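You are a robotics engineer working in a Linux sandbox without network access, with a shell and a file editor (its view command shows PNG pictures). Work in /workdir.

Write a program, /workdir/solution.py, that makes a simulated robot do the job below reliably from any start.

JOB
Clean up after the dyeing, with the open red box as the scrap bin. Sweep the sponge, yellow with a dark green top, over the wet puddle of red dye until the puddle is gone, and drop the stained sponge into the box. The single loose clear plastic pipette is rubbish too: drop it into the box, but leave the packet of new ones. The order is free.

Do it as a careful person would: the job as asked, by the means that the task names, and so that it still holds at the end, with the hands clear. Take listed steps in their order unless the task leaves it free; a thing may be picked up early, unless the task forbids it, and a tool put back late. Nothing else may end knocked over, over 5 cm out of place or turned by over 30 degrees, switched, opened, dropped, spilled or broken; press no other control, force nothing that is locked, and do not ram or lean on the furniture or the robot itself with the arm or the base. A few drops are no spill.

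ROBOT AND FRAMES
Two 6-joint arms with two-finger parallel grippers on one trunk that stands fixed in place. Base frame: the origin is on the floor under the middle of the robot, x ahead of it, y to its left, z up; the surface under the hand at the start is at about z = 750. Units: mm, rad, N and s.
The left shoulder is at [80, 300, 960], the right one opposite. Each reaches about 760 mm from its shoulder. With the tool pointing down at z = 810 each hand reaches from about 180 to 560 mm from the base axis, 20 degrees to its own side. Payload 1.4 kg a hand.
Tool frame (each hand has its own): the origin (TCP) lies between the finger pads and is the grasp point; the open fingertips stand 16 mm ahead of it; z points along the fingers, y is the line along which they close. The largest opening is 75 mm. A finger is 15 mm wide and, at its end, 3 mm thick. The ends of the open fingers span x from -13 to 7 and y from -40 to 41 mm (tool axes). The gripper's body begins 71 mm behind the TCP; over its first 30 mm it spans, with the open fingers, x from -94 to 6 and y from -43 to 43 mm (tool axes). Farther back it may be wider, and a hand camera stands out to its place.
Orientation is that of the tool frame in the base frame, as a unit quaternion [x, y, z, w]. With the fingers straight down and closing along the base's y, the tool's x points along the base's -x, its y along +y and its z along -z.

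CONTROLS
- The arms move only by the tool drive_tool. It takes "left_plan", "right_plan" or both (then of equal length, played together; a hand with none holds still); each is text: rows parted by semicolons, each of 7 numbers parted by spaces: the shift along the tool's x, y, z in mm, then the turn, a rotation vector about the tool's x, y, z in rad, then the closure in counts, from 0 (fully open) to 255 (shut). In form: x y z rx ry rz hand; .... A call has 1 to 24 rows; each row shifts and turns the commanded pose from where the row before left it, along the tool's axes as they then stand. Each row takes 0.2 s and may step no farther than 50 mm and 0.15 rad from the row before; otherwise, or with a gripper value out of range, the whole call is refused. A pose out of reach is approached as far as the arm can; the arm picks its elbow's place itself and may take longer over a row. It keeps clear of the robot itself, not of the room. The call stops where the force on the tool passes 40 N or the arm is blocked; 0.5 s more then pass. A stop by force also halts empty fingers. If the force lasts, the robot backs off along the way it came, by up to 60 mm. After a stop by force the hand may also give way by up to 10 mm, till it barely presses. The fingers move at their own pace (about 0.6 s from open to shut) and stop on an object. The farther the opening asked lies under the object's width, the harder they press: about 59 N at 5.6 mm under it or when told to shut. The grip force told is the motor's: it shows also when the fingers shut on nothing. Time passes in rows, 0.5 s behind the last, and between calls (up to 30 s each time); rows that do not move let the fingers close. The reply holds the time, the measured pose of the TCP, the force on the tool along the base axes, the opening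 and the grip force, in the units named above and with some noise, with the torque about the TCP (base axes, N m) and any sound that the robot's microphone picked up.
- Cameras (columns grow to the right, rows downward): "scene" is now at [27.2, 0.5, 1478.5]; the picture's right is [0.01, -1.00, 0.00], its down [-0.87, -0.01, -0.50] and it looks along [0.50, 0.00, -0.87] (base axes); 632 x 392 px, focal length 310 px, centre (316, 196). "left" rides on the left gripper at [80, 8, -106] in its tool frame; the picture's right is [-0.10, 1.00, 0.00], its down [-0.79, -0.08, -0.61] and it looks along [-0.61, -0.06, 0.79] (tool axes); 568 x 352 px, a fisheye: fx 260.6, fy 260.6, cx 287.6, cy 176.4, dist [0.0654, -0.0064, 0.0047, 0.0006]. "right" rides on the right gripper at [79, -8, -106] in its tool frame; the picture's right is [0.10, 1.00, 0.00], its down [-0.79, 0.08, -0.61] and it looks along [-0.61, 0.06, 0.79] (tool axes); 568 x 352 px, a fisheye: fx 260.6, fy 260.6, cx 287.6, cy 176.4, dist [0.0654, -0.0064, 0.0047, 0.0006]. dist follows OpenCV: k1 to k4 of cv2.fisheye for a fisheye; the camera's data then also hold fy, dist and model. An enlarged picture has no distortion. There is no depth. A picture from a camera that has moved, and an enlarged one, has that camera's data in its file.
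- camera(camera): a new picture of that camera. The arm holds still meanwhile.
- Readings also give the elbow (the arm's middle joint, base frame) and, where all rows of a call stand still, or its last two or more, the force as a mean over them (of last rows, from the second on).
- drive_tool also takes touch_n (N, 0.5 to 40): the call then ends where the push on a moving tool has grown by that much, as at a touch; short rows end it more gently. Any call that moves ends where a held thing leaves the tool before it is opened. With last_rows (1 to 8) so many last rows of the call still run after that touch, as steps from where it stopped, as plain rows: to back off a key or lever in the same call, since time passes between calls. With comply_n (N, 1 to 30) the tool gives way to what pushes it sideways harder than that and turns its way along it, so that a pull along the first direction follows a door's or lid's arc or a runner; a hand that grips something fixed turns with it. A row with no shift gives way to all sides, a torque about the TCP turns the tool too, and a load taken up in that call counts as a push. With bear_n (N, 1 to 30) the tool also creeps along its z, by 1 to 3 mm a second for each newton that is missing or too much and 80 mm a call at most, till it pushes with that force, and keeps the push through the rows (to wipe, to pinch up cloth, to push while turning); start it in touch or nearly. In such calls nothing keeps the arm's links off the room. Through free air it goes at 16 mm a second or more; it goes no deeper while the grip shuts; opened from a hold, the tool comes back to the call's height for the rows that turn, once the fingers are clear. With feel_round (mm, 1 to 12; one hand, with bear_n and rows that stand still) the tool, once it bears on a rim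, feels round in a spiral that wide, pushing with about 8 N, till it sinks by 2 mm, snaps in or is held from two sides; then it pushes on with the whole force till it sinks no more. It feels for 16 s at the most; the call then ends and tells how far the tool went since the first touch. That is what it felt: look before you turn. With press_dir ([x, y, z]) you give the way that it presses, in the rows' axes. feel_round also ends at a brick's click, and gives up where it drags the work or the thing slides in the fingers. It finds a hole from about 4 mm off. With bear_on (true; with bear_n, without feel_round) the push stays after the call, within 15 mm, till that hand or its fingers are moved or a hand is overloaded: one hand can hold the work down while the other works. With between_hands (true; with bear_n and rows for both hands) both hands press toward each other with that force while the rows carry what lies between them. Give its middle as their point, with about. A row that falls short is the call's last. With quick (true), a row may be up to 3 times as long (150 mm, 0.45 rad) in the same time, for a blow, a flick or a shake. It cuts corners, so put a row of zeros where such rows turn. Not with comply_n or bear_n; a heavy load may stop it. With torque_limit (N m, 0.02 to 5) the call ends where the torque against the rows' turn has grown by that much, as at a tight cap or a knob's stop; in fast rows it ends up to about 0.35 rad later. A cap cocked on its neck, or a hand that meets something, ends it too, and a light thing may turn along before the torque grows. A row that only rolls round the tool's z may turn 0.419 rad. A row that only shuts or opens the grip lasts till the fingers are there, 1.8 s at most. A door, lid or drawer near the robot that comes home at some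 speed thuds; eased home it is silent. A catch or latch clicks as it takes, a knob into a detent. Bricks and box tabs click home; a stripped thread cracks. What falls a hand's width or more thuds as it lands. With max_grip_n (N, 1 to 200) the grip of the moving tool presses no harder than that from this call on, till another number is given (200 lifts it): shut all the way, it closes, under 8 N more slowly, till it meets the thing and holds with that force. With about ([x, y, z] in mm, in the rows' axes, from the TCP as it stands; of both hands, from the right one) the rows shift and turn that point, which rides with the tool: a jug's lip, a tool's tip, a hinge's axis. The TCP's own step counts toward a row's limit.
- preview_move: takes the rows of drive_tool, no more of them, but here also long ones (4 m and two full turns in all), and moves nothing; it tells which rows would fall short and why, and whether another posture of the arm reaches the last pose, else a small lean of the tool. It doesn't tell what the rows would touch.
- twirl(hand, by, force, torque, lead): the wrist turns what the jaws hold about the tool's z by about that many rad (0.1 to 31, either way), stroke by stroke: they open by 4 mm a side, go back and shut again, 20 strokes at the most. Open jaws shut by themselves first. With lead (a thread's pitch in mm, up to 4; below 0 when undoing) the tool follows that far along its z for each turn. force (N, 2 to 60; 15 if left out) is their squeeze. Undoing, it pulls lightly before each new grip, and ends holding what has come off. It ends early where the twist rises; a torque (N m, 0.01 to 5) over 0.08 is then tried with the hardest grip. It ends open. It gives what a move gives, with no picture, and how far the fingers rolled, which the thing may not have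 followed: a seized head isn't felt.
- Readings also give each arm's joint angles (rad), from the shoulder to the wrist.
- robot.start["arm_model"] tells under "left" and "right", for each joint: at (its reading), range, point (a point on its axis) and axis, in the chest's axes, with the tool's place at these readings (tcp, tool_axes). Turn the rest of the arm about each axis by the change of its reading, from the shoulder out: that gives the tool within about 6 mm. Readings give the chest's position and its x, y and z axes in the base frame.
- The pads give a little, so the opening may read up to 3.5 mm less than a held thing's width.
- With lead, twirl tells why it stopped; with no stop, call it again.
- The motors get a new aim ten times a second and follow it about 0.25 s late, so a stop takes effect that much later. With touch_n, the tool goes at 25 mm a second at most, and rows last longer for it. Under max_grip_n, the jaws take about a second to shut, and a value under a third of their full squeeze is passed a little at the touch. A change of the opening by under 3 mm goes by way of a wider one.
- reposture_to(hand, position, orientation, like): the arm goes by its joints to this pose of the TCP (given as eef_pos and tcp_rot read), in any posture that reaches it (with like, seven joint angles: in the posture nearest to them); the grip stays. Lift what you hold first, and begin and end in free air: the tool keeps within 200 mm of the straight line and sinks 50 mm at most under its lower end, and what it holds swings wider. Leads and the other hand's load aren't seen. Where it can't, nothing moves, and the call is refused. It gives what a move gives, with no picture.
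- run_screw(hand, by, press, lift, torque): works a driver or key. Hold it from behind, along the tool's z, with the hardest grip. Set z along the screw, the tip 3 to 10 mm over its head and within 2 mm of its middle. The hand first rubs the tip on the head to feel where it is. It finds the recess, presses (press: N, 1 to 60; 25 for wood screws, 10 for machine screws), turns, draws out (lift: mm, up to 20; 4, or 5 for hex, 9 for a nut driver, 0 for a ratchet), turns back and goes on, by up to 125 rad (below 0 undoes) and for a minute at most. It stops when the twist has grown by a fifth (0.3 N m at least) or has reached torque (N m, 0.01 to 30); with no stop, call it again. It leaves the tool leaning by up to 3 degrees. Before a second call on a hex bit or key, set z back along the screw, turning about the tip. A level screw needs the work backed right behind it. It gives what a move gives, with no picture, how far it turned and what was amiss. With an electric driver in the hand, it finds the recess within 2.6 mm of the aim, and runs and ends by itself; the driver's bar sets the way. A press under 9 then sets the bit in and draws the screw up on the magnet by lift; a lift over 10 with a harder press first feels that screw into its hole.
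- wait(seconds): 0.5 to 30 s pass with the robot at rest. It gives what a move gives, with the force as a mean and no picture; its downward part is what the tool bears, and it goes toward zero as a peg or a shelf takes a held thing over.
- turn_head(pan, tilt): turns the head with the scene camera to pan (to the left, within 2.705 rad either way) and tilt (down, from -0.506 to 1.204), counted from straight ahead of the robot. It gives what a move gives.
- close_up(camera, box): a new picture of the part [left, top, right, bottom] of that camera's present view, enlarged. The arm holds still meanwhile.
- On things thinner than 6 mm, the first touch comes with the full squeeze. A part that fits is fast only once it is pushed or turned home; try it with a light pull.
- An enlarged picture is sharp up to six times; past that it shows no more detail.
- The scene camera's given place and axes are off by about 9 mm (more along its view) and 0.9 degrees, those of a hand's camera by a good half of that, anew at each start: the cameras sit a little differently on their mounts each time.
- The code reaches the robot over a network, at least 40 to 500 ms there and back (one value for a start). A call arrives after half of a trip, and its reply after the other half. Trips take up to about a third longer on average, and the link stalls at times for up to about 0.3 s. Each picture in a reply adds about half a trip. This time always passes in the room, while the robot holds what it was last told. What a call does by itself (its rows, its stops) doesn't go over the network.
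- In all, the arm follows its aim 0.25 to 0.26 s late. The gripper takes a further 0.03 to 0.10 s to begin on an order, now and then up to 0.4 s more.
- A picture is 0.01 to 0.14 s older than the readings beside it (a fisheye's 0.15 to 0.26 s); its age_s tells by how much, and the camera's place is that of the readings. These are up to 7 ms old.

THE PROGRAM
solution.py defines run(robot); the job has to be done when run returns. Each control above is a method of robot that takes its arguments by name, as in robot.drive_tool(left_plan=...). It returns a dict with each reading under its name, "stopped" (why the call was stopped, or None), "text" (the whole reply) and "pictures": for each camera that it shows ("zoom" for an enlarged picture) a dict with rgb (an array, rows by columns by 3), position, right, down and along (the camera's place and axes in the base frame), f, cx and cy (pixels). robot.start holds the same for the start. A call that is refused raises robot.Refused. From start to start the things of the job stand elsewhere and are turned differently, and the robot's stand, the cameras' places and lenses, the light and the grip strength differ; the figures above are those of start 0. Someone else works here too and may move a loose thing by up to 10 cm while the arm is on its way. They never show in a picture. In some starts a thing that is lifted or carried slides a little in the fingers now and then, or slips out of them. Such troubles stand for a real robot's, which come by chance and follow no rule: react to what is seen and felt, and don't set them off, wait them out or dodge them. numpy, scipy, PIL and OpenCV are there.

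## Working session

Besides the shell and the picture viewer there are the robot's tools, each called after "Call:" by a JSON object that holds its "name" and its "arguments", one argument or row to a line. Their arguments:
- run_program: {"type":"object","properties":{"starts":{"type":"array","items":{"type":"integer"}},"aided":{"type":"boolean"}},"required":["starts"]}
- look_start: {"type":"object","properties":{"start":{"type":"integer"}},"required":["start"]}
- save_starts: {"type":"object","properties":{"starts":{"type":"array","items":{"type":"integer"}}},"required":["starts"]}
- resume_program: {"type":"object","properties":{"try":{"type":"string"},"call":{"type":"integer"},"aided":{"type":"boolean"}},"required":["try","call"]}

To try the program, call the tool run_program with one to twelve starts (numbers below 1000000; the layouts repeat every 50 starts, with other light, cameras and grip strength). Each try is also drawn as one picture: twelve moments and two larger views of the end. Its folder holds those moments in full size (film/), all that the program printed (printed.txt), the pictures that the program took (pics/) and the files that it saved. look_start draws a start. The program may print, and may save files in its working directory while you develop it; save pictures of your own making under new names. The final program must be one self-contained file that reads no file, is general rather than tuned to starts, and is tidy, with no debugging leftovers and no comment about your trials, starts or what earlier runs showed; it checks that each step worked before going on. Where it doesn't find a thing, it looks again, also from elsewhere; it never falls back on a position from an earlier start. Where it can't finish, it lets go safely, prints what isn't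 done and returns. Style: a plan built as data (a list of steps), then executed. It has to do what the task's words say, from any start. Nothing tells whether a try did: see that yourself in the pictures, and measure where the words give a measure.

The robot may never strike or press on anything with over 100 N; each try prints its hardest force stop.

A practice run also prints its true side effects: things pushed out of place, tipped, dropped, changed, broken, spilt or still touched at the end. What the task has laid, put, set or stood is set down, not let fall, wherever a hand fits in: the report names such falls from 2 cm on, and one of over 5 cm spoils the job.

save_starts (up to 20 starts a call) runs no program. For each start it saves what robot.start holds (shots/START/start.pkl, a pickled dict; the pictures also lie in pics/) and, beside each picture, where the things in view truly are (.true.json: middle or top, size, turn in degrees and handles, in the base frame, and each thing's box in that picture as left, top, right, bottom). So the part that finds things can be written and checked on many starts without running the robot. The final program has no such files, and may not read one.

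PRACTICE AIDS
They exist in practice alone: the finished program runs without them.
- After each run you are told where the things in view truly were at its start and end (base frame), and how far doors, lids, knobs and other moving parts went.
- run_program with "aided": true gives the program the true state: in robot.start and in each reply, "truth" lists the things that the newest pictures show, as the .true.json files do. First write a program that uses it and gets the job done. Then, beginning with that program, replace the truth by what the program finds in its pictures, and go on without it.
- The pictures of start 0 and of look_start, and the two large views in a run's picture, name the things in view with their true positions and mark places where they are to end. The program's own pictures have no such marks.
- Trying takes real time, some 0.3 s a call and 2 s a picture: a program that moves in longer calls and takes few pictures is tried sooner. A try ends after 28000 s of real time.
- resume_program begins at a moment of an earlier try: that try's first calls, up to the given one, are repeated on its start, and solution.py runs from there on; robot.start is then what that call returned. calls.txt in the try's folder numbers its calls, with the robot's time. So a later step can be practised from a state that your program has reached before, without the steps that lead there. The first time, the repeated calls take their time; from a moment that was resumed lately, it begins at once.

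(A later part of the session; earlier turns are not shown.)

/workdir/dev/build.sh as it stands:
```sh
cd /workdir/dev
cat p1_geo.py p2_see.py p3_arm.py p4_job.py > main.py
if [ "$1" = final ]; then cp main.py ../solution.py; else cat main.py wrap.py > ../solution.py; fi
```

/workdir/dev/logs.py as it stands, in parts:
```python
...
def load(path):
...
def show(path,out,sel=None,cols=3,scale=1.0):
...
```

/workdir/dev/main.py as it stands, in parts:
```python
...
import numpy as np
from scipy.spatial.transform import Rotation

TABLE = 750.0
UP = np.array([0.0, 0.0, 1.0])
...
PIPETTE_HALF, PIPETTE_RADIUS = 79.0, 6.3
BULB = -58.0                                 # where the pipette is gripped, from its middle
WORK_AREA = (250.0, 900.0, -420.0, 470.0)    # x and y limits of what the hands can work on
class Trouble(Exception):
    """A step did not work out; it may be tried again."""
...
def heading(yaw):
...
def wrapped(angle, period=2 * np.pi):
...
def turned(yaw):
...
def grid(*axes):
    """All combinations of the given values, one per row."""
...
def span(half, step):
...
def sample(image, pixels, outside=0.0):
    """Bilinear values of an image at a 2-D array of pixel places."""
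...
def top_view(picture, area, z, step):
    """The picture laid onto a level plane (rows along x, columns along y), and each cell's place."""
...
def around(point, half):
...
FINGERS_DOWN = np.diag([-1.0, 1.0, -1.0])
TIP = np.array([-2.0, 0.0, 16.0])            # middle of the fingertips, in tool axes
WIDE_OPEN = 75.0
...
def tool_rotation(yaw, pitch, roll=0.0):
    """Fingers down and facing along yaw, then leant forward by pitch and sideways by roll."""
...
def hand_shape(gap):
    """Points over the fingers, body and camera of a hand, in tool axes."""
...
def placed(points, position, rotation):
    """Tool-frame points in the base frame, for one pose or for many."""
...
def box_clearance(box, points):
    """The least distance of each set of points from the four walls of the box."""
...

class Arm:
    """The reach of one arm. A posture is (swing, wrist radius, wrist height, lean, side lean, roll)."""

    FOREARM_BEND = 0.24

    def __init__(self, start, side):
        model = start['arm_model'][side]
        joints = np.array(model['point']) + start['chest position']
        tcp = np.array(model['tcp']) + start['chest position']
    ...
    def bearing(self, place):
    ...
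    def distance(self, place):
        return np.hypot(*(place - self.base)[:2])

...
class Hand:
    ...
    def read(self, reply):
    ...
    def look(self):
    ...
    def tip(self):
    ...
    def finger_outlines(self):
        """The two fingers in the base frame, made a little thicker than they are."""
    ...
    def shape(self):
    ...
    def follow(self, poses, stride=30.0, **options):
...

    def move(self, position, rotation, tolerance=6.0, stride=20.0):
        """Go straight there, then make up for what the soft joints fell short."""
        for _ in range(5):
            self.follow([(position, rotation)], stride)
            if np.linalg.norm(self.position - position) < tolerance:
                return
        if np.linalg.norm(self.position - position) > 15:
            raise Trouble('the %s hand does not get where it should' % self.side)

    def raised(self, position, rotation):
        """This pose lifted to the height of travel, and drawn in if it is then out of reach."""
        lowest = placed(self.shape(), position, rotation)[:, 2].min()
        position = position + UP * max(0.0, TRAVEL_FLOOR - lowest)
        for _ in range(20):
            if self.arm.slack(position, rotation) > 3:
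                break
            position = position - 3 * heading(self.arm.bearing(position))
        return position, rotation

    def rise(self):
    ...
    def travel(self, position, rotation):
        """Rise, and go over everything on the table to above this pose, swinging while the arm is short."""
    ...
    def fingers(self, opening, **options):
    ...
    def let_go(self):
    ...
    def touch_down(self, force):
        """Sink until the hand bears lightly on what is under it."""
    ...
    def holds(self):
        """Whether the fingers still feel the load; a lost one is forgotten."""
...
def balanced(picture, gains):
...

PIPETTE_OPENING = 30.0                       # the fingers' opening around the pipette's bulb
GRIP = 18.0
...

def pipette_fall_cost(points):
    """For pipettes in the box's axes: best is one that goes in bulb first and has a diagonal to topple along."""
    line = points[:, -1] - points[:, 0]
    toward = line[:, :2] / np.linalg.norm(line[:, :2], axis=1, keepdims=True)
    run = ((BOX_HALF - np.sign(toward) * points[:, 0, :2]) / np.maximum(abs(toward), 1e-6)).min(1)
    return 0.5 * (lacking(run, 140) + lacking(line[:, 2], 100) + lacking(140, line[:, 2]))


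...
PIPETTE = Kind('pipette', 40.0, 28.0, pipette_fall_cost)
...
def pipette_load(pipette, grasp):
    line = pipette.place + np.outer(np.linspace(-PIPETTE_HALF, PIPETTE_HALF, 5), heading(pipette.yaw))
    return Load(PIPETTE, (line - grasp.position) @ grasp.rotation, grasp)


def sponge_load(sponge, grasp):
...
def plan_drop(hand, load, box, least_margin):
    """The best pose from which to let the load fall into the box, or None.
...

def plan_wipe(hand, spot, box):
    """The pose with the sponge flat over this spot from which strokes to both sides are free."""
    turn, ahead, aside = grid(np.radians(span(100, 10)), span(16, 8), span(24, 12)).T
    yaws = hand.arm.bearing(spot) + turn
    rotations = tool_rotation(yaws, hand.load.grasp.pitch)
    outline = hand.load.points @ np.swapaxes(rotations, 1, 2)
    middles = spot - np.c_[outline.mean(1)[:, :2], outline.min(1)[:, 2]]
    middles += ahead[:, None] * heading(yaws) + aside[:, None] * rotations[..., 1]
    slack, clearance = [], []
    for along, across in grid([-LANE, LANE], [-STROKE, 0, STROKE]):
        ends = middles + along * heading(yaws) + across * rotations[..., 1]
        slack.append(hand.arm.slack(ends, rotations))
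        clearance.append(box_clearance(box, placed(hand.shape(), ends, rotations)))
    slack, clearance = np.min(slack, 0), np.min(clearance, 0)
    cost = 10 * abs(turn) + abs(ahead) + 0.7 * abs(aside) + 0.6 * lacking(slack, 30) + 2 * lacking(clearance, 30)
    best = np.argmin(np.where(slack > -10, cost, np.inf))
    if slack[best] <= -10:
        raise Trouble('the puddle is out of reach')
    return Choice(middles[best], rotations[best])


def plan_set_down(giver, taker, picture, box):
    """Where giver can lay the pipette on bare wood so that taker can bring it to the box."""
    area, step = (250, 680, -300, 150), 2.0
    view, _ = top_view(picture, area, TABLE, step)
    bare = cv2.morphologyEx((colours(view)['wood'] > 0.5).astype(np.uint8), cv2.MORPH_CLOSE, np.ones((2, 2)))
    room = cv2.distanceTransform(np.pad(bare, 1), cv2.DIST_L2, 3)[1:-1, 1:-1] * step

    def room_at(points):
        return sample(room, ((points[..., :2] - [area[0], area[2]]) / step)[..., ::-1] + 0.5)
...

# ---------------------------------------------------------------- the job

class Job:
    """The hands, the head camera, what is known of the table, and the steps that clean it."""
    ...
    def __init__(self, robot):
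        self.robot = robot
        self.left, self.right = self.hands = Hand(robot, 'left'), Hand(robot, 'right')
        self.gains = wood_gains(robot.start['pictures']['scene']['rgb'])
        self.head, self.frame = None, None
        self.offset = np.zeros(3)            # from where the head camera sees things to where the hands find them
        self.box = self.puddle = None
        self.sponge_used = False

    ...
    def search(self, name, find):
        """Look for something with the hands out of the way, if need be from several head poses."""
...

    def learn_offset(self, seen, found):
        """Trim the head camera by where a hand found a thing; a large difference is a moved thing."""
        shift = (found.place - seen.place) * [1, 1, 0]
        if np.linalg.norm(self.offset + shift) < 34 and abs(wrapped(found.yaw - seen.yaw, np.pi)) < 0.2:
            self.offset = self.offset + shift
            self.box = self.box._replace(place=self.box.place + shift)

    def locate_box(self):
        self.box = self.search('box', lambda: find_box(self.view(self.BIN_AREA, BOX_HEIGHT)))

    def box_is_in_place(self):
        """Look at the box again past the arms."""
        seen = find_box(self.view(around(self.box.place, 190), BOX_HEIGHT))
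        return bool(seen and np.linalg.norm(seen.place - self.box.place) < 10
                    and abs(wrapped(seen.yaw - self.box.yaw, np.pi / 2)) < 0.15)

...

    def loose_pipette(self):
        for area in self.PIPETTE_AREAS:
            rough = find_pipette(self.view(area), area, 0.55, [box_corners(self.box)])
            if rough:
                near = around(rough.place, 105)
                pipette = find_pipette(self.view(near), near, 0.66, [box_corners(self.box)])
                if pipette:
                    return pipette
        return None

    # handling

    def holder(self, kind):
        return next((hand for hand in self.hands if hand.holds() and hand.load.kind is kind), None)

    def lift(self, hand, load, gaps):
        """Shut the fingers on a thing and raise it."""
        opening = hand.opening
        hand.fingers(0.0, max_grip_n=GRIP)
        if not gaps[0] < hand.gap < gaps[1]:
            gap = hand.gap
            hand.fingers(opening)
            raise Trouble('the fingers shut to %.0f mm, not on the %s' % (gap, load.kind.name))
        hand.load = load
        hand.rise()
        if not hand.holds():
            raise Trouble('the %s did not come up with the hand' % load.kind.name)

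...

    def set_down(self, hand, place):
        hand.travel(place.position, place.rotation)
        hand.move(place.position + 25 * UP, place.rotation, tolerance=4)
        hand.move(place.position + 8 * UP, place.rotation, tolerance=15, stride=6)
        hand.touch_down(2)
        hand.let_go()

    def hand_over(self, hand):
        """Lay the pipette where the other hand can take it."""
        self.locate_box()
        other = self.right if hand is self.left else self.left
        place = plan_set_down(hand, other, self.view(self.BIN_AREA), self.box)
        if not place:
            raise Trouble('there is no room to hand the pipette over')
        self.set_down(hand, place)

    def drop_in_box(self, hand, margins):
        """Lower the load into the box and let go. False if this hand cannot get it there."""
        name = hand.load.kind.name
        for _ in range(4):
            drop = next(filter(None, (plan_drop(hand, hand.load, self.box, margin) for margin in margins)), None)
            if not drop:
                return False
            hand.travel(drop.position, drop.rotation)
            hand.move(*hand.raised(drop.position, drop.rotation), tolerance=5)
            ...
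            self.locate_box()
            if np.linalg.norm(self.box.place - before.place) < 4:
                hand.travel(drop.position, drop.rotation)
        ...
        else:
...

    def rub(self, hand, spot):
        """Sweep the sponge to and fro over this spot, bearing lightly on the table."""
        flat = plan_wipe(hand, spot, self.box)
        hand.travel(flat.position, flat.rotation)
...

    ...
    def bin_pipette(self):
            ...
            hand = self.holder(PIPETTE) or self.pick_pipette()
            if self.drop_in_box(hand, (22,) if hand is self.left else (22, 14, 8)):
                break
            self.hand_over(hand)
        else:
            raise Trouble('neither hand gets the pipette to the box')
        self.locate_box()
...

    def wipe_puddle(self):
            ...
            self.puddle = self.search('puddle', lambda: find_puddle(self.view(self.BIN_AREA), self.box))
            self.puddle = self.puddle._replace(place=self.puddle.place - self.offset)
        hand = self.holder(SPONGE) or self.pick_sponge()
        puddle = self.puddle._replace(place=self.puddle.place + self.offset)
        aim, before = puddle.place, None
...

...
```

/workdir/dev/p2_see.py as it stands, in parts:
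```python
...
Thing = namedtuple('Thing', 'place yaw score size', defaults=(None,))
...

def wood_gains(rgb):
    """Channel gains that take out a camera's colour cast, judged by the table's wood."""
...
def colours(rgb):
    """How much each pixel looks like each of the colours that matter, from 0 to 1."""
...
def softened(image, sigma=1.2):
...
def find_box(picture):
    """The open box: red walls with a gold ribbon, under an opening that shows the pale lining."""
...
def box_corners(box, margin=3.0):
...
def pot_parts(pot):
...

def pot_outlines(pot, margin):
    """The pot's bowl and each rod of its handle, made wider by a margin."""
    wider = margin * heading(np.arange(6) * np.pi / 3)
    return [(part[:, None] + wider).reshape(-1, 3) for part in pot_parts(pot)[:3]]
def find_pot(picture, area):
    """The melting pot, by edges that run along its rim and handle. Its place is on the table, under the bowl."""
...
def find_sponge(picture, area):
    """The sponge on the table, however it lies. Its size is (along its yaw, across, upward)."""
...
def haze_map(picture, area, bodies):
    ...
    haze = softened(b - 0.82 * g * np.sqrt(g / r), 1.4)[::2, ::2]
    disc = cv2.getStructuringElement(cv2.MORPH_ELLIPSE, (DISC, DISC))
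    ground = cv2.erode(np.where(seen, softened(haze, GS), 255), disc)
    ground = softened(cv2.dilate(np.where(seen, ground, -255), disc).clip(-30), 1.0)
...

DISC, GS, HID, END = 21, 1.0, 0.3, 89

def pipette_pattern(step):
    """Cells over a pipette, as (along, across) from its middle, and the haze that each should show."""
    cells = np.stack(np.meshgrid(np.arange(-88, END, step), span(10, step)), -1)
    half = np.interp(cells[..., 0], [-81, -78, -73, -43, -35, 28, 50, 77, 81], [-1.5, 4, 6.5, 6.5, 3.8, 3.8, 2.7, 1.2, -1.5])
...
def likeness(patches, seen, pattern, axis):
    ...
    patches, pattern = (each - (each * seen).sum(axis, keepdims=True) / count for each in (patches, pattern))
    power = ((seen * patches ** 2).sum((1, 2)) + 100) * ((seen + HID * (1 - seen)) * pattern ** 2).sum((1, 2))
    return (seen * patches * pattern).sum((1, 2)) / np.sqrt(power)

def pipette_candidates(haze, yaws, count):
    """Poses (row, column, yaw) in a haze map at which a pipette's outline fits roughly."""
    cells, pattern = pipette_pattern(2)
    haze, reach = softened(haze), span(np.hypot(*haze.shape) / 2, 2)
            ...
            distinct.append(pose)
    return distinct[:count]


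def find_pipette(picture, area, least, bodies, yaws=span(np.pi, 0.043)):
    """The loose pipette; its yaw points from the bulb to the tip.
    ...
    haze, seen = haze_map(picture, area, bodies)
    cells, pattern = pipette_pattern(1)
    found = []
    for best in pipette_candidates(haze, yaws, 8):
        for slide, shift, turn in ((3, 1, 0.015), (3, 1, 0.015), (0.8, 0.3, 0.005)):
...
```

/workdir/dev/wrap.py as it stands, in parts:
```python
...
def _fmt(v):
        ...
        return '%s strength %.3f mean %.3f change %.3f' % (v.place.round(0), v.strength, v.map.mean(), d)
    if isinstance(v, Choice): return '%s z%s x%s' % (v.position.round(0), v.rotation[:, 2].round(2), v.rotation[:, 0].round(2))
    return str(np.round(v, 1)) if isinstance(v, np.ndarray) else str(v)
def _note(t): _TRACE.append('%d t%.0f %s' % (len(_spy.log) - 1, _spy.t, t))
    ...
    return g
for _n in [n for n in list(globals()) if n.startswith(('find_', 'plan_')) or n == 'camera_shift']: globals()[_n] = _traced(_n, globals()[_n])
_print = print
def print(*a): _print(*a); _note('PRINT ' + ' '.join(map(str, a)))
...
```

```bash
cd /workdir/dev && python3 - <<'E'
import re
s=open('p1_geo.py').read()
s=s.replace("from scipy.spatial.transform","from scipy.spatial import cKDTree\nfrom scipy.spatial.transform")
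s=s.replace("BULB = -58.0                                 # where the pipette is gripped, from its middle","BULB = -58.0                                 # the bulb's place along the pipette, from its middle")
open('p1_geo.py','w').write(s)

s=open('p2_see.py').read()
s=s.replace("\nDISC, GS, HID, END = 21, 1.0, 0.3, 89\n","").replace("(DISC, DISC)","(21, 21)").replace("softened(haze, GS)","softened(haze, 1.0)").replace("(seen + HID * (1 - seen))","(0.3 + 0.7 * seen)")
s=s.replace('''def pipette_pattern(step):
    """Cells over a pipette, as (along, across) from its middle, and the haze that each should show."""
    cells = np.stack(np.meshgrid(np.arange(-88, END, step), span(10, step)), -1)''','''def pipette_pattern(step, focus):
    """Cells over a pipette near one place along it, as (along, across) from its middle, and the haze due in each."""
    along = span(88, step)
    cells = np.stack(np.meshgrid(along[abs(along - focus) < 110], span(10, step)), -1)''')
s=s.replace("def pipette_candidates(haze, yaws, count):","def pipette_candidates(haze, yaws, focus):").replace("pipette_pattern(2)","pipette_pattern(2, focus)").replace("return distinct[:count]","return distinct[:8]")
s=s.replace("def find_pipette(picture, area, least, bodies, yaws=span(np.pi, 0.043)):","def find_pipette(picture, area, least, bodies, yaws=span(np.pi, 0.043), focus=0.0):").replace("pipette_pattern(1)","pipette_pattern(1, focus)").replace("pipette_candidates(haze, yaws, 8)","pipette_candidates(haze, yaws, focus)")
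s=s.replace('''def pot_outlines(pot, margin):
    """The pot's bowl and each rod of its handle, made wider by a margin."""
    wider = margin * heading''','''def pot_outlines(pot):
    """The pot's rim and each rod of its handle, made a little wider."""
    wider = 2.5 * heading''')
open('p2_see.py','w').write(s)

s=open('p3_arm.py').read()
s=s.replace('''class Arm:''','''class Obstacles:
    """The tall things beside which the hands work: the box, and the pot if it has been seen."""

    def __init__(self, box, pot):
        self.box, self.pot = box, pot and cKDTree(np.vstack(pot_parts(pot)))

    def clearance(self, points):
        """The room left by each set of points. Room to the pot counts double, since less of it is needed."""
        room = box_clearance(self.box, points)
        if self.pot:
            room = np.minimum(room, 2 * self.pot.query(points, distance_upper_bound=20)[0].min(-1) - 4)
        return room


class Arm:''')
a=s.index("    def move(self"); b=s.index("    def raised(")
s=s[:a]+'''    def move(self, position, rotation, tolerance=6.0, stride=20.0):
        """Go straight there, then make up for what the soft joints fell short. Backs off from what blocks it."""
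        before = np.inf
        for _ in range(5):
            self.follow([(position, rotation)], stride)
            miss = np.linalg.norm(position - self.position)
            if miss < tolerance:
                return
            if miss > max(12, 0.7 * before):
                self.follow([(self.position - 2 * (position - self.position), self.rotation)], stride)
                raise Trouble('the %s hand does not get where it should' % self.side)
            before = miss

'''+s[b:]
open('p3_arm.py','w').write(s)

s=open('p4_job.py').read()
a=s.index("PIPETTE_OPENING = 30.0"); b=s.index("def pipette_fall_cost")
s=s[:a]+'''PIPETTE_OPENING = 27.0                       # the fingers' opening around the pipette
GRIP = 18.0
STROKE, LANE = 48.0, 12.0                    # half a wiping stroke, and how far the strokes lie apart
# Where along the pipette it may be pinched, and what each place costs: only the bulb gives a hold to carry it by.
PINCHES = {BULB: 0.0, -28.0: 30.0, 0.0: 30.0, 25.0: 30.0, 45.0: 34.0, 60.0: 40.0}

# A pose of the tool; for a grasp also its forward lean, what it costs, and where along the pipette it is.
Choice = namedtuple('Choice', 'position rotation pitch cost along', defaults=(0.0, 0.0, 0.0))
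# What a hand holds: its kind, its outline in tool axes, and the pose at which it was picked up.
Load = namedtuple('Load', 'kind points grasp')
# How a thing is let go: the fingers' opening, the margin wanted inside the box, and what makes a good fall.
Kind = namedtuple('Kind', 'name opening margin fall_cost')


def lacking(value, wanted):
    return np.maximum(wanted - value, 0)


def cheapest(choices):
    return min(filter(None, choices), key=lambda choice: choice.cost, default=None)


def plan_grasp(hand, spot, yaw, opening, obstacles, best_pitch, keep):
    """The best pose with the fingertips at spot and the hand facing along yaw or against it, or None.

    keep is an earlier choice whose rotation is to be kept where that is possible.
    """
    yaw, pitch, roll = grid([yaw, yaw + np.pi], np.radians(np.arange(0, 39, 3)), np.radians(span(24, 3))).T
    rotations = tool_rotation(yaw, pitch, roll)
    positions = spot - rotations @ TIP
    slack = np.minimum(*(hand.arm.slack(positions + UP * lift, rotations) for lift in (0, 60)))
    clearance, reached = np.zeros(len(yaw)), slack > 4
    clearance[reached] = obstacles.clearance(placed(hand_shape(opening), positions[reached], rotations[reached]))
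    cost = (20 * abs(pitch - best_pitch) + 100 * abs(roll) + 6 * abs(wrapped(yaw - hand.arm.bearing(spot)))
            + 0.6 * lacking(slack, 25) + 0.7 * lacking(clearance, 30) + 2 * lacking(clearance, 12))
    if keep:
        cost += 40 * Rotation.from_matrix(keep.rotation.T @ rotations).magnitude()
    best = np.argmin(np.where(clearance > 2, cost, np.inf))
    return Choice(positions[best], rotations[best], pitch[best], cost[best]) if clearance[best] > 2 else None


def sponge_grasp(hand, sponge, obstacles, keep=None):
    spot = np.r_[sponge.place[:2], TABLE + sponge.size[2] - 19]
    return plan_grasp(hand, spot, sponge.yaw, WIDE_OPEN, obstacles, 0.35, keep)


def pinch_spot(pipette, along):
    return np.r_[pipette.place[:2], TABLE + 1] + along * heading(pipette.yaw)


def pipette_line(pipette):
    return pipette.place + np.outer(np.linspace(-PIPETTE_HALF, PIPETTE_HALF, 17), heading(pipette.yaw))


def pipette_grasp(hand, pipette, along, obstacles, best_pitch, keep=None):
    grasp = plan_grasp(hand, pinch_spot(pipette, along), pipette.yaw, PIPETTE_OPENING, obstacles, best_pitch, keep)
    return grasp and grasp._replace(along=along, cost=grasp.cost + PINCHES[along])


def plan_slide(pipette, grasp, obstacles):
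    """The pose to which a pinched pipette has to slide, if at all, to be taken by its bulb and lifted."""
    pivot, facing = pinch_spot(pipette, grasp.along), tool_rotation(pipette.yaw, 0.25)
    needed = [pipette_line(pipette) + UP * height for height in range(10, 100, 10)]
    needed.append(placed(hand_shape(PIPETTE_OPENING), grasp.position, grasp.rotation))
    if grasp.along != BULB:
        needed.append(placed(hand_shape(PIPETTE_OPENING + 12), pinch_spot(pipette, BULB) - facing @ TIP, facing))
    moves = grid(span(48, 8), span(48, 8), [0], np.radians(span(24, 6)))
    clearance = obstacles.clearance(placed(np.vstack(needed) - pivot, pivot + moves[:, :3], turned(moves[:, 3])))
    *shift, turn = moves[np.argmin(np.linalg.norm(moves[:, :3], axis=1) + 60 * abs(moves[:, 3]) + 6 * lacking(clearance, 8))]
    return grasp._replace(position=pivot + shift + turned(turn) @ (grasp.position - pivot), rotation=turned(turn) @ grasp.rotation)


'''+s[b:]
s=s.replace('''    line = pipette.place + np.outer(np.linspace(-PIPETTE_HALF, PIPETTE_HALF, 5), heading(pipette.yaw))
    return Load(PIPETTE, (line - grasp.position) @ grasp.rotation, grasp)''','''    return Load(PIPETTE, (pipette_line(pipette)[::4] - grasp.position) @ grasp.rotation, grasp)''')
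s=s.replace("def plan_wipe(hand, spot, box):","def plan_wipe(hand, spot, obstacles):").replace("clearance.append(box_clearance(box, placed(hand.shape(), ends, rotations)))","clearance.append(obstacles.clearance(placed(hand.shape(), ends, rotations)))")
a=s.index("def plan_set_down"); b=s.index("# ---------------------------------------------------------------- the job")
s=s[:a]+'''def plan_set_down(giver, taker, picture, obstacles):
    """Where giver can lay the pipette on bare wood so that taker can pick it up by the bulb, or None."""
    area, step = (270, 760, -330, 130), 2.0
    view, _ = top_view(picture, area, TABLE, step)
    bare = cv2.morphologyEx((colours(view)['wood'] > 0.5).astype(np.uint8), cv2.MORPH_CLOSE, np.ones((2, 2)))
    room = cv2.distanceTransform(np.pad(bare, 1), cv2.DIST_L2, 3)[1:-1, 1:-1] * step
    x, y, yaw, tilt = grid(np.arange(300, 620, 12), np.arange(-240, 100, 12), np.radians(span(110, 10)), [0, 0.1, 0.2]).T
    bulbs = np.c_[x, y, np.full(len(x), TABLE + 1)]
    along = np.linspace(-PIPETTE_HALF, PIPETTE_HALF, 12) - BULB
    cells = (bulbs[:, None] + along[:, None] * heading(yaw)[:, None] - [area[0], area[2], 0])[..., 1::-1] / step + 0.5
    free = (np.vstack([sample(room, part) for part in np.array_split(cells, 4)]) - 14 * (along < 30)).min(1)
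    backward = giver.load.points[-1, 0] > giver.load.points[0, 0]
    rotations = tool_rotation(yaw + np.pi * backward, giver.load.grasp.pitch + (-tilt if backward else tilt))
    positions = bulbs - rotations @ TIP
    theirs = tool_rotation(yaw, np.clip((taker.arm.distance(bulbs) - 430) / 260, 0.1, 0.5))
    slack = np.minimum(giver.arm.slack(positions + 40 * UP, rotations), taker.arm.slack(bulbs - theirs @ TIP + 60 * UP, theirs))
    cost = 2 * lacking(free, 35) + lacking(slack, 25) + 8 * abs(yaw) + 100 * tilt + 0.15 * lacking(-taker.arm.distance(bulbs), -470)
    hopeful = np.flatnonzero((free > 12) & (slack > 8))
    hopeful = hopeful[np.argsort(cost[hopeful])[:600]]
    for facing in (rotations[hopeful], theirs[hopeful]):
        clearance = obstacles.clearance(placed(hand_shape(PIPETTE.opening), bulbs[hopeful] - facing @ TIP, facing))
        cost[hopeful] += np.where(clearance > 15, lacking(clearance, 35), np.inf)
    return cheapest(Choice(positions[i], rotations[i], cost=cost[i]) for i in hopeful if np.isfinite(cost[i]))


'''+s[b:]
s=s.replace("self.box = self.puddle = None","self.box = self.pot = self.puddle = None")
a=s.index("    def learn_offset"); b=s.index("    def locate_box")
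s=s[:a]+'''    def trim(self, shift):
        """Shift all that the head camera sees, so that it agrees with what a hand has found."""
        shift = shift * [1, 1, 0]
        self.offset = self.offset + shift
        self.box, self.pot, self.puddle = (thing and thing._replace(place=thing.place + shift)
                                           for thing in (self.box, self.pot, self.puddle))

    def close_in(self, name, from_head, from_hand):
        """Find a thing with the head camera and then with a hand's, and trim the head camera by the difference.

        A large difference may be a moved thing, so it counts only if the head sees the thing in the same place again.
        """
        before = None
        for _ in range(3):
            self.locate_box()
            seen = self.search(name, from_head)
            hand, grasp, found = from_hand(seen)
            if apart(found, seen) < 24 or before and apart(seen, before) < 5:
                self.trim(found.place - seen.place)
                return hand, grasp, found
            before = seen
        raise Trouble('the %s does not stay put' % name)

    def obstacles(self):
        return Obstacles(self.box, self.pot)

'''+s[b:]
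s=s.replace("np.linalg.norm(seen.place - self.box.place) < 10","apart(seen, self.box) < 10").replace("np.linalg.norm(self.box.place - before.place) < 4","apart(self.box, before) < 4")
a=s.index("    def loose_pipette"); b=s.index("    # handling")
s=s[:a]+'''    def loose_pipette(self):
        """The pipette, unless it is in the box. The pot is looked for along with it, since it may hide a part."""
        for area in self.PIPETTE_AREAS:
            picture = self.view(area, 60)
            self.pot = find_pot(picture, area) or self.pot
            bodies = [box_corners(self.box), *(pot_outlines(self.pot) if self.pot else [])]
            rough = find_pipette(picture, area, 0.55, bodies)
            if rough:
                near = around(rough.place, 105)
                pipette = find_pipette(self.view(near), near, 0.68, bodies, rough.yaw + span(0.2, 0.04))
                if pipette:
                    return pipette
        return None

    def pipette_under(self, hand, expected, along):
        return find_pipette(hand.look(), around(expected.place, 135), 0.48, [box_corners(self.box), *hand.finger_outlines()],
                            expected.yaw + span(0.2, 0.04), along)

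'''+s[b:]
a=s.index("    def lift(self"); b=s.index("    def set_down")
s=s[:a]+'''    def hover(self, hand, grasp, name, find):
        """Look for a thing with the hand's camera from above its grasp, if need be from several heights."""
        if not grasp:
            raise Trouble('the %s is out of reach' % name)
        for attempt, back in enumerate((70, 110, 50)):
            position = grasp.position + 25 * UP - back * grasp.rotation[:, 2]
            if not attempt:
                hand.travel(position, grasp.rotation)
                hand.fingers(WIDE_OPEN)
            hand.move(position, grasp.rotation, tolerance=5)
            found = find()
            if found:
                return hand, grasp, found
        raise Trouble('the %s is not where it was' % name)

    def grip(self, hand, load, gaps):
        opening = hand.opening
        hand.fingers(0.0, max_grip_n=GRIP)
        if not gaps[0] < hand.gap < gaps[1]:
            gap = hand.gap
            hand.fingers(opening)
            raise Trouble('the fingers shut to %.0f mm, not on the %s' % (gap, load.kind.name))
        hand.load = load

    def lift(self, hand):
        name = hand.load.kind.name
        hand.rise()
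        if not hand.holds():
            raise Trouble('the %s did not come up with the hand' % name)
        return hand

    def hover_over_sponge(self, sponge):
        hand = self.right
        return self.hover(hand, sponge_grasp(hand, sponge, self.obstacles()), 'sponge',
                          lambda: find_sponge(hand.look(), around(sponge.place, 130)))

    def pick_sponge(self):
        """Grip the sponge across its width, once a look from just above shows the hand to be over it."""
        hand, grasp, sponge = self.close_in('sponge', self.loose_sponge, self.hover_over_sponge)
        for _ in range(5):
            aim, before, grasp = sponge, grasp, sponge_grasp(hand, sponge, self.obstacles(), grasp)
            if not grasp:
                raise Trouble('the sponge is out of reach')
            if np.linalg.norm(grasp.position - before.position) > 35:
                hand.travel(grasp.position, grasp.rotation)
            hand.move(grasp.position + 42 * UP, grasp.rotation, tolerance=3)
            sponge = find_sponge(hand.look(), around(aim.place, 130))
            if not sponge:
                raise Trouble('the sponge is not where it was')
            if apart(sponge, aim) < 5 and abs(wrapped(sponge.yaw - aim.yaw, np.pi)) < 0.12:
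                hand.move(grasp.position + sponge.place - aim.place, grasp.rotation, tolerance=3, stride=10)
                self.grip(hand, sponge_load(aim, grasp), (10, 68))
                return self.lift(hand)
        raise Trouble('the hand does not come to rest over the sponge')

    def pipette_taker(self, pipette):
        """The hand and grasp for the pipette; best is one from which it gets to the box without changing hands."""
        obstacles, options = self.obstacles(), []
        for hand in self.hands:
            grasp = cheapest(pipette_grasp(hand, pipette, along, obstacles, 0.1) for along in PINCHES)
            if grasp and grasp.along == BULB and not plan_drop(hand, pipette_load(pipette, grasp), self.box, 22):
                grasp = pipette_grasp(hand, pipette, BULB, obstacles, 0.45)
                grasp = grasp._replace(cost=grasp.cost + 40)
            options.append((hand, grasp))
        return min(options, key=lambda option: option[1].cost if option[1] else np.inf)

    def hover_over_pipette(self, pipette):
        hand, grasp = self.pipette_taker(pipette)
        return self.hover(hand, grasp, 'pipette', lambda: self.pipette_under(hand, pipette, grasp.along))

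    def pinch_pipette(self):
        """Pinch the pipette between the fingertips, once a look from just above shows them to be astride it."""
        hand, grasp, pipette = self.close_in('pipette', self.loose_pipette, self.hover_over_pipette)
        hand.fingers(PIPETTE_OPENING)
        for _ in range(5):
            aim, grasp = pipette, pipette_grasp(hand, pipette, grasp.along, self.obstacles(), grasp.pitch, grasp)
            if not grasp:
                raise Trouble('the pipette is out of reach')
            hand.move(grasp.position + 22 * UP, grasp.rotation, tolerance=2.5, stride=15)
            pipette = self.pipette_under(hand, aim, grasp.along)
            if not pipette or apart(pipette, aim) > 14:
                raise Trouble('the pipette is not where it was')
            self.trim(pipette.place - aim.place)
            miss = abs((pinch_spot(pipette, grasp.along) - hand.tip()) @ turned(aim.yaw))
            if miss[0] < 6 and miss[1] < 3.2 and abs(wrapped(pipette.yaw - aim.yaw)) < 0.1:
                grasp = grasp._replace(position=grasp.position + pipette.place - aim.place)
                hand.move(hand.position - 14 * UP, grasp.rotation, tolerance=15, stride=6)
                hand.touch_down(2)
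                self.grip(hand, pipette_load(pipette, grasp), (7, 15) if grasp.along == BULB else (-1, 11))
                return hand, pipette
        raise Trouble('the hand does not come to rest over the pipette')

    def pick_pipette(self):
        """Lift the pipette by its bulb. One that lies under the pot's rim or handle is first drawn out by a free part."""
        for _ in range(3):
            hand, pipette = self.pinch_pipette()
            grasp = hand.load.grasp
            try:
                clear = plan_slide(pipette, grasp, self.obstacles())
                if not np.allclose(clear.position, grasp.position):
                    start = hand.position + 5 * UP
                    hand.follow([(start, grasp.rotation)])
                    hand.move(start + clear.position - grasp.position, clear.rotation, tolerance=5, stride=8)
            finally:
                if grasp.along != BULB:
                    hand.let_go()
            if grasp.along == BULB:
                return self.lift(hand)
        raise Trouble('the pipette does not come clear of the pot')

'''+s[b:]
a=s.index("    def hand_over"); b=s.index("    def drop_in_box")
s=s[:a]+'''    def hand_over(self, hand):
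        """Lay the pipette where the other hand can take it. False if there is no room for that."""
        self.locate_box()
        other = self.right if hand is self.left else self.left
        place = plan_set_down(hand, other, self.view(self.BIN_AREA), self.obstacles())
        if place:
            self.set_down(hand, place)
        return place is not None

'''+s[b:]
s=s.replace("plan_wipe(hand, spot, self.box)","plan_wipe(hand, spot, self.obstacles())")
s=s.replace('''            if self.drop_in_box(hand, (22,) if hand is self.left else (22, 14, 8)):
                break
            self.hand_over(hand)
        else:''','''            if self.drop_in_box(hand, (22,) if hand is self.left else (22, 14, 8)):
                break
            if not self.hand_over(hand) and self.drop_in_box(hand, (14, 8)):
                break
        else:''')
s=s.replace('''            self.puddle = self.puddle._replace(place=self.puddle.place - self.offset)
''','').replace("puddle = self.puddle._replace(place=self.puddle.place + self.offset)","puddle = self.puddle")
open('p4_job.py','w').write(s)
s=open('p2_see.py').read()
s=s.replace('''def wood_gains''','''def apart(one, other):
    return np.linalg.norm((one.place - other.place)[:2])


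def wood_gains''')
open('p2_see.py','w').write(s)
s=open('p3_arm.py').read()
s=s.replace("return np.hypot(*(place - self.base)[:2])","return np.linalg.norm((place - self.base)[..., :2], axis=-1)")
open('p3_arm.py','w').write(s)
s=open('wrap.py').read()
s=s.replace("return '%s z%s x%s' % (v.position.round(0), v.rotation[:, 2].round(2), v.rotation[:, 0].round(2))","return '%s ypr%s cost %.0f along %.0f' % (v.position.round(0), np.round(Rotation.from_matrix(v.rotation @ FINGERS_DOWN).as_euler('ZXY', degrees=True)[[0, 2, 1]] * [1, -1, 1]), v.cost, v.along)")
s=s.replace("if n.startswith(('find_', 'plan_')) or n == 'camera_shift']","if n.startswith(('find_', 'plan_')) and n != 'plan_grasp' or n in ('camera_shift', 'sponge_grasp')]")
s=s.replace("_print = print","""_pg = Job.grip
def _grip(s, hand, load, gaps):
    _note('GRIP %s %s at %s' % (hand.side, _fmt(load.grasp), hand.position.round(0))); _pg(s, hand, load, gaps); _note('   gap %.1f' % hand.gap)
Job.grip = _grip
_print = print""")
open('wrap.py','w').write(s)
E
sh build.sh; cat > t_plan.py <<'E'
import pickle,json,time,types,sys
from main import *
from multiprocessing import Pool
def ypr(v): return np.round(Rotation.from_matrix(v.rotation @ FINGERS_DOWN).as_euler('ZXY', degrees=True)[[0, 2, 1]] * [1, -1, 1]).astype(int)
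def world(s):
    d=pickle.load(open(f'../shots/{s}/start.pkl','rb')); J=Job(types.SimpleNamespace(start=d)); T={}
    for c in ['scene','left','right']:
        for t in json.load(open(f'../shots/{s}/pics/000_{c}.true.json'))['things']: T[t['name']]=t
    J.box=Thing(np.array(T['gift box']['centre']),np.radians(T['gift box']['yaw']),1)
    J.pot=Thing(np.array(T['melting pot']['centre'])*[1,1,0]+[35,0,750],0.02,1)
    return d,J,T,Thing(np.array(T['pipette']['centre'])-[0,0,1.7],np.radians(33),1)
def moved(a):
    s,dx,dy,dyaw=a; d,J,T,pp=world(s); pp=pp._replace(place=pp.place+[dx,dy,0],yaw=pp.yaw+np.radians(dyaw)); t=time.time()
    h,g=J.pipette_taker(pp)
    if not g: return '%s NONE'%(a,)
    O=J.obstacles(); c=plan_slide(pp,g,O)
    return '%s %s along %d ypr%s cost %.0f clear %.0f slide %s %s %.1fs'%(a,h.side,g.along,ypr(g),g.cost,O.clearance(placed(hand_shape(PIPETTE_OPENING),g.position,g.rotation)),(c.position-g.position).round()[:2],ypr(c)[0]-ypr(g)[0],time.time()-t)
def relay(s):
    d,J,T,pp=world(s); h,g=J.pipette_taker(pp); h.load=pipette_load(pp,g)
    o='%d %s ypr%s c%.0f '%(s,h.side,ypr(g),g.cost)
    if J.left.arm.distance(J.box.place)<735: return None
    pic=balanced(d['pictures']['scene'],J.gains); b=find_box(pic); pic['position']=pic['position']+(J.box.place-b.place)*[1,1,0]
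    p=plan_set_down(h,J.right,pic,J.obstacles())
    if not p: return o+'NO ROOM'
    L=placed(h.load.points,p.position,p.rotation); q=Thing(np.r_[L[2,:2],756.3],np.arctan2(*(L[-1]-L[0])[1::-1]),1)
    h2,g2=J.pipette_taker(q); ld=pipette_load(q,g2); dr=plan_drop(h2,ld,J.box,22)
    P=dr and placed(ld.points,dr.position,dr.rotation)
    return o+'set %s ypr%s c%.0f | %s ypr%s c%.0f rise %s'%(p.position.round()[:2],ypr(p),p.cost,h2.side,ypr(g2),g2.cost,dr and round(P[-1,2]-P[0,2]))
if __name__=='__main__':
    if sys.argv[1]=='moved': R=Pool(2).map(moved,[(s,*m) for s in (0,9,13,10) for m in ((0,0,0),(4,-15,3),(7,-27,5),(8,-41,7),(-20,-50,0))])
    else: R=Pool(2).map(relay,range(36))
    print('\n'.join(filter(None,R)))
E
python3 t_plan.py moved; python3 t_plan.py relay
```

```text
(0, 0, 0, 0) left along -58 ypr[33 24  0] cost 14 clear 25 slide [0. 0.] 0 1.8s
(0, 4, -15, 3) left along -58 ypr[36 12  0] cost 41 clear 4 slide [-8.  8.] 0 1.2s
(0, 7, -27, 5) left along 60 ypr[38  6  0] cost 48 clear 26 slide [-1.  1.] -18 1.8s
(0, 8, -41, 7) left along -58 ypr[40  3  0] cost 45 clear 3 slide [-32.  24.] 0 1.9s
(0, -20, -50, 0) left along -58 ypr[33  0  0] cost 45 clear 3 slide [-8. 24.] 0 1.7s
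(9, 0, 0, 0) left along -58 ypr[33 27  0] cost 48 clear 26 slide [0. 0.] 0 0.8s
(9, 4, -15, 3) left along -58 ypr[ 36  21 -12] cost 79 clear 14 slide [0. 0.] 0 0.9s
(9, 7, -27, 5) left along -58 ypr[38 33  3] cost 93 clear 2 slide [ 0. 32.] 0 0.8s
(9, 8, -41, 7) left along -58 ypr[40 27  0] cost 84 clear 3 slide [-8. 40.] 0 0.8s
(9, -20, -50, 0) left along -58 ypr[33 18 -3] cost 85 clear 5 slide [ 0. 32.] 0 1.4s
(13, 0, 0, 0) left along -58 ypr[33 24  0] cost 14 clear 25 slide [0. 0.] 0 1.7s
(13, 4, -15, 3) left along -58 ypr[36 12  0] cost 40 clear 4 slide [-8.  8.] 0 1.7s
(13, 7, -27, 5) left along -58 ypr[38 33  3] cost 92 clear 2 slide [ 0. 32.] 0 1.4s
(13, 8, -41, 7) left along -58 ypr[40 27  0] cost 83 clear 3 slide [-8. 40.] 0 2.2s
(13, -20, -50, 0) left along -58 ypr[33 18 -3] cost 46 clear 5 slide [ 0. 32.] 0 1.7s
(10, 0, 0, 0) right along -58 ypr[33 27  0] cost 12 clear 26 slide [0. 0.] 0 2.1s
(10, 4, -15, 3) left along -58 ypr[36 12  0] cost 42 clear 4 slide [-8.  8.] 0 2.0s
(10, 7, -27, 5) left along 60 ypr[38  6 -3] cost 54 clear 30 slide [-0.  1.] -18 1.9s
(10, 8, -41, 7) right along -58 ypr[40 27  0] cost 45 clear 3 slide [-8. 40.] 0 2.7s
(10, -20, -50, 0) right along -58 ypr[33 18 -3] cost 42 clear 5 slide [ 0. 32.] 0 1.5s
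9 left ypr[33 27  0] c48 set [459. -34.] ypr[-10  27   0] c4 | right ypr[-10   6   0] c5 rise 119
12 left ypr[33 27  0] c49 set [471. -60.] ypr[ 0 27  0] c15 | right ypr[0 6 0] c3 rise 104
13 left ypr[33 24  0] c14 set [453. -88.] ypr[-70  24   0] c26 | right ypr[110   6   0] c9 rise -119
16 left ypr[33 27  0] c48 set [ 411. -142.] ypr[-10  27   0] c18 | right ypr[-10   6   0] c4 rise 119
19 left ypr[33 27  0] c49 set [518. -70.] ypr[-10  33   0] c32 | right ypr[-10  15   0] c7 rise 96
21 left ypr[33 27  0] c49 set [499. -64.] ypr[-60  27   0] c21 | right ypr[120   6   0] c10 rise -106
22 left ypr[33 27  0] c47 set [471. -93.] ypr[-20  27   0] c8 | right ypr[-20   6   0] c5 rise 128
29 left ypr[33 27  0] c48 set [ 423. -129.] ypr[-20  27   0] c3 | right ypr[-20   6   0] c5 rise 114
30 left ypr[33 27  0] c49 set [ 447. -163.] ypr[-30  33   0] c46 | right ypr[-30   6   0] c5 rise 99
31 left ypr[33 27  0] c48 set [406. -99.] ypr[-80  27   0] c11 | right ypr[100   6   0] c8 rise -98
32 left ypr[33 27  0] c48 set [423. -96.] ypr[ 0 27  0] c0 | right ypr[0 6 0] c3 rise 98
34 left ypr[33 27  0] c48 set [471. -12.] ypr[ 0 27  0] c8 | right ypr[ 0 12  0] c6 rise 97
35 left ypr[33 27  0] c49 set [ 412. -139.] ypr[-30  27   0] c5 | right ypr[-30   6   0] c6 rise 119
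```

```bash
cd /workdir/dev; ls; wc -l p*.py; cat p1_geo.py
```

```text
build.sh
colors.py
ds.py
exp1.py
exp2.py
exp3.py
kin.py
lib0.py
logs.py
main.py
mont.py
out
p1_geo.py
p2_see.py
p3_arm.py
p4_job.py
t1.py
t2.py
t3.py
t_arm.py
t_pip.py
t_pip0.py
t_pip1.py
t_plan.py
t_pot.py
t_see.py
t_v.py
tr.py
wrap.py
  105 p1_geo.py
  335 p2_see.py
  266 p3_arm.py
  551 p4_job.py
 1257 total
"""Clean up after the dyeing: bin the loose pipette, wipe up the dye, bin the sponge.

The head camera finds things, the hand cameras guide each grasp, and every step is
checked by sight or by the fingers before the next one begins. Units: mm, rad, N.
"""
from collections import namedtuple

import cv2
import numpy as np
from scipy.spatial import cKDTree
from scipy.spatial.transform import Rotation

TABLE = 750.0
UP = np.array([0.0, 0.0, 1.0])
BOX_HALF, BOX_HEIGHT = 65.5, 97.0
RIM = TABLE + BOX_HEIGHT
SPONGE_SIZE, SPONGE_GREEN = np.array([90.0, 60.0, 32.0]), 8.0
PIPETTE_HALF, PIPETTE_RADIUS = 79.0, 6.3
BULB = -58.0                                 # the bulb's place along the pipette, from its middle
WORK_AREA = (250.0, 900.0, -420.0, 470.0)    # x and y limits of what the hands can work on


class Trouble(Exception):
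    """A step did not work out; it may be tried again."""


# ---------------------------------------------------------------- geometry

def heading(yaw):
    yaw = np.asarray(yaw, float)
    return np.stack([np.cos(yaw), np.sin(yaw), 0 * yaw], -1)


def wrapped(angle, period=2 * np.pi):
    return (angle + period / 2) % period - period / 2


def turned(yaw):
    return Rotation.from_rotvec(np.multiply.outer(yaw, UP)).as_matrix()


def grid(*axes):
    """All combinations of the given values, one per row."""
    return np.stack(np.meshgrid(*axes, indexing='ij'), -1).reshape(-1, len(axes)).astype(float)


def span(half, step):
    count = int(round(half / step))
    return np.arange(-count, count + 1) * step


def project(picture, points):
    """Pixel places of base-frame points."""
    d = np.asarray(points, float) - picture['position']
    x, y, z = d @ picture['right'], d @ picture['down'], d @ picture['along']
    if picture.get('model') == 'fisheye':
        r = np.hypot(x, y) + 1e-9
        t = np.arctan2(r, z)
        scale = t * np.polyval(np.r_[picture['dist'][::-1], 1.0], t * t) / r
    else:
        scale = 1 / np.maximum(z, 1e-3)
    return np.stack([picture['cx'] + picture['f'] * x * scale, picture['cy'] + picture['f'] * y * scale], -1)


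def rays(picture, pixels):
    """Base-frame directions in which these pixels look."""
    xy = (np.asarray(pixels, float) - [picture['cx'], picture['cy']]) / picture['f']
    if picture.get('model') == 'fisheye':
        r = np.linalg.norm(xy, axis=-1, keepdims=True) + 1e-9
        t = r
        for _ in range(8):
            t = r / np.polyval(np.r_[picture['dist'][::-1], 1.0], t * t)
        xy = xy * np.tan(np.minimum(t, 1.5)) / r
    return xy[..., :1] * picture['right'] + xy[..., 1:] * picture['down'] + picture['along']


def on_level(picture, pixels, z):
    """Where these pixels meet the level plane at height z."""
    d = rays(picture, pixels)
    return picture['position'] + d * (z - picture['position'][2]) / np.minimum(d[..., 2:], -1e-3)


def sample(image, pixels, outside=0.0):
    """Bilinear values of an image at a 2-D array of pixel places."""
    return cv2.remap(image, (pixels - 0.5).astype(np.float32), None, cv2.INTER_LINEAR,
                     borderMode=cv2.BORDER_CONSTANT, borderValue=(outside,) * 3)


def top_view(picture, area, z, step):
    """The picture laid onto a level plane (rows along x, columns along y), and each cell's place."""
    xs, ys = np.arange(area[0], area[1], step), np.arange(area[2], area[3], step)
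    places = grid(xs, ys, [z]).reshape(len(xs), len(ys), 3)
    return sample(picture['rgb'], project(picture, places)), places


def around(point, half):
    return point[0] - half, point[0] + half, point[1] - half, point[1] + half


def within(point, area):
    return area[0] <= point[0] <= area[1] and area[2] <= point[1] <= area[3]


def ramp(value, low, high):
    return np.clip((value - low) / (high - low), 0, 1).astype(np.float32)
```

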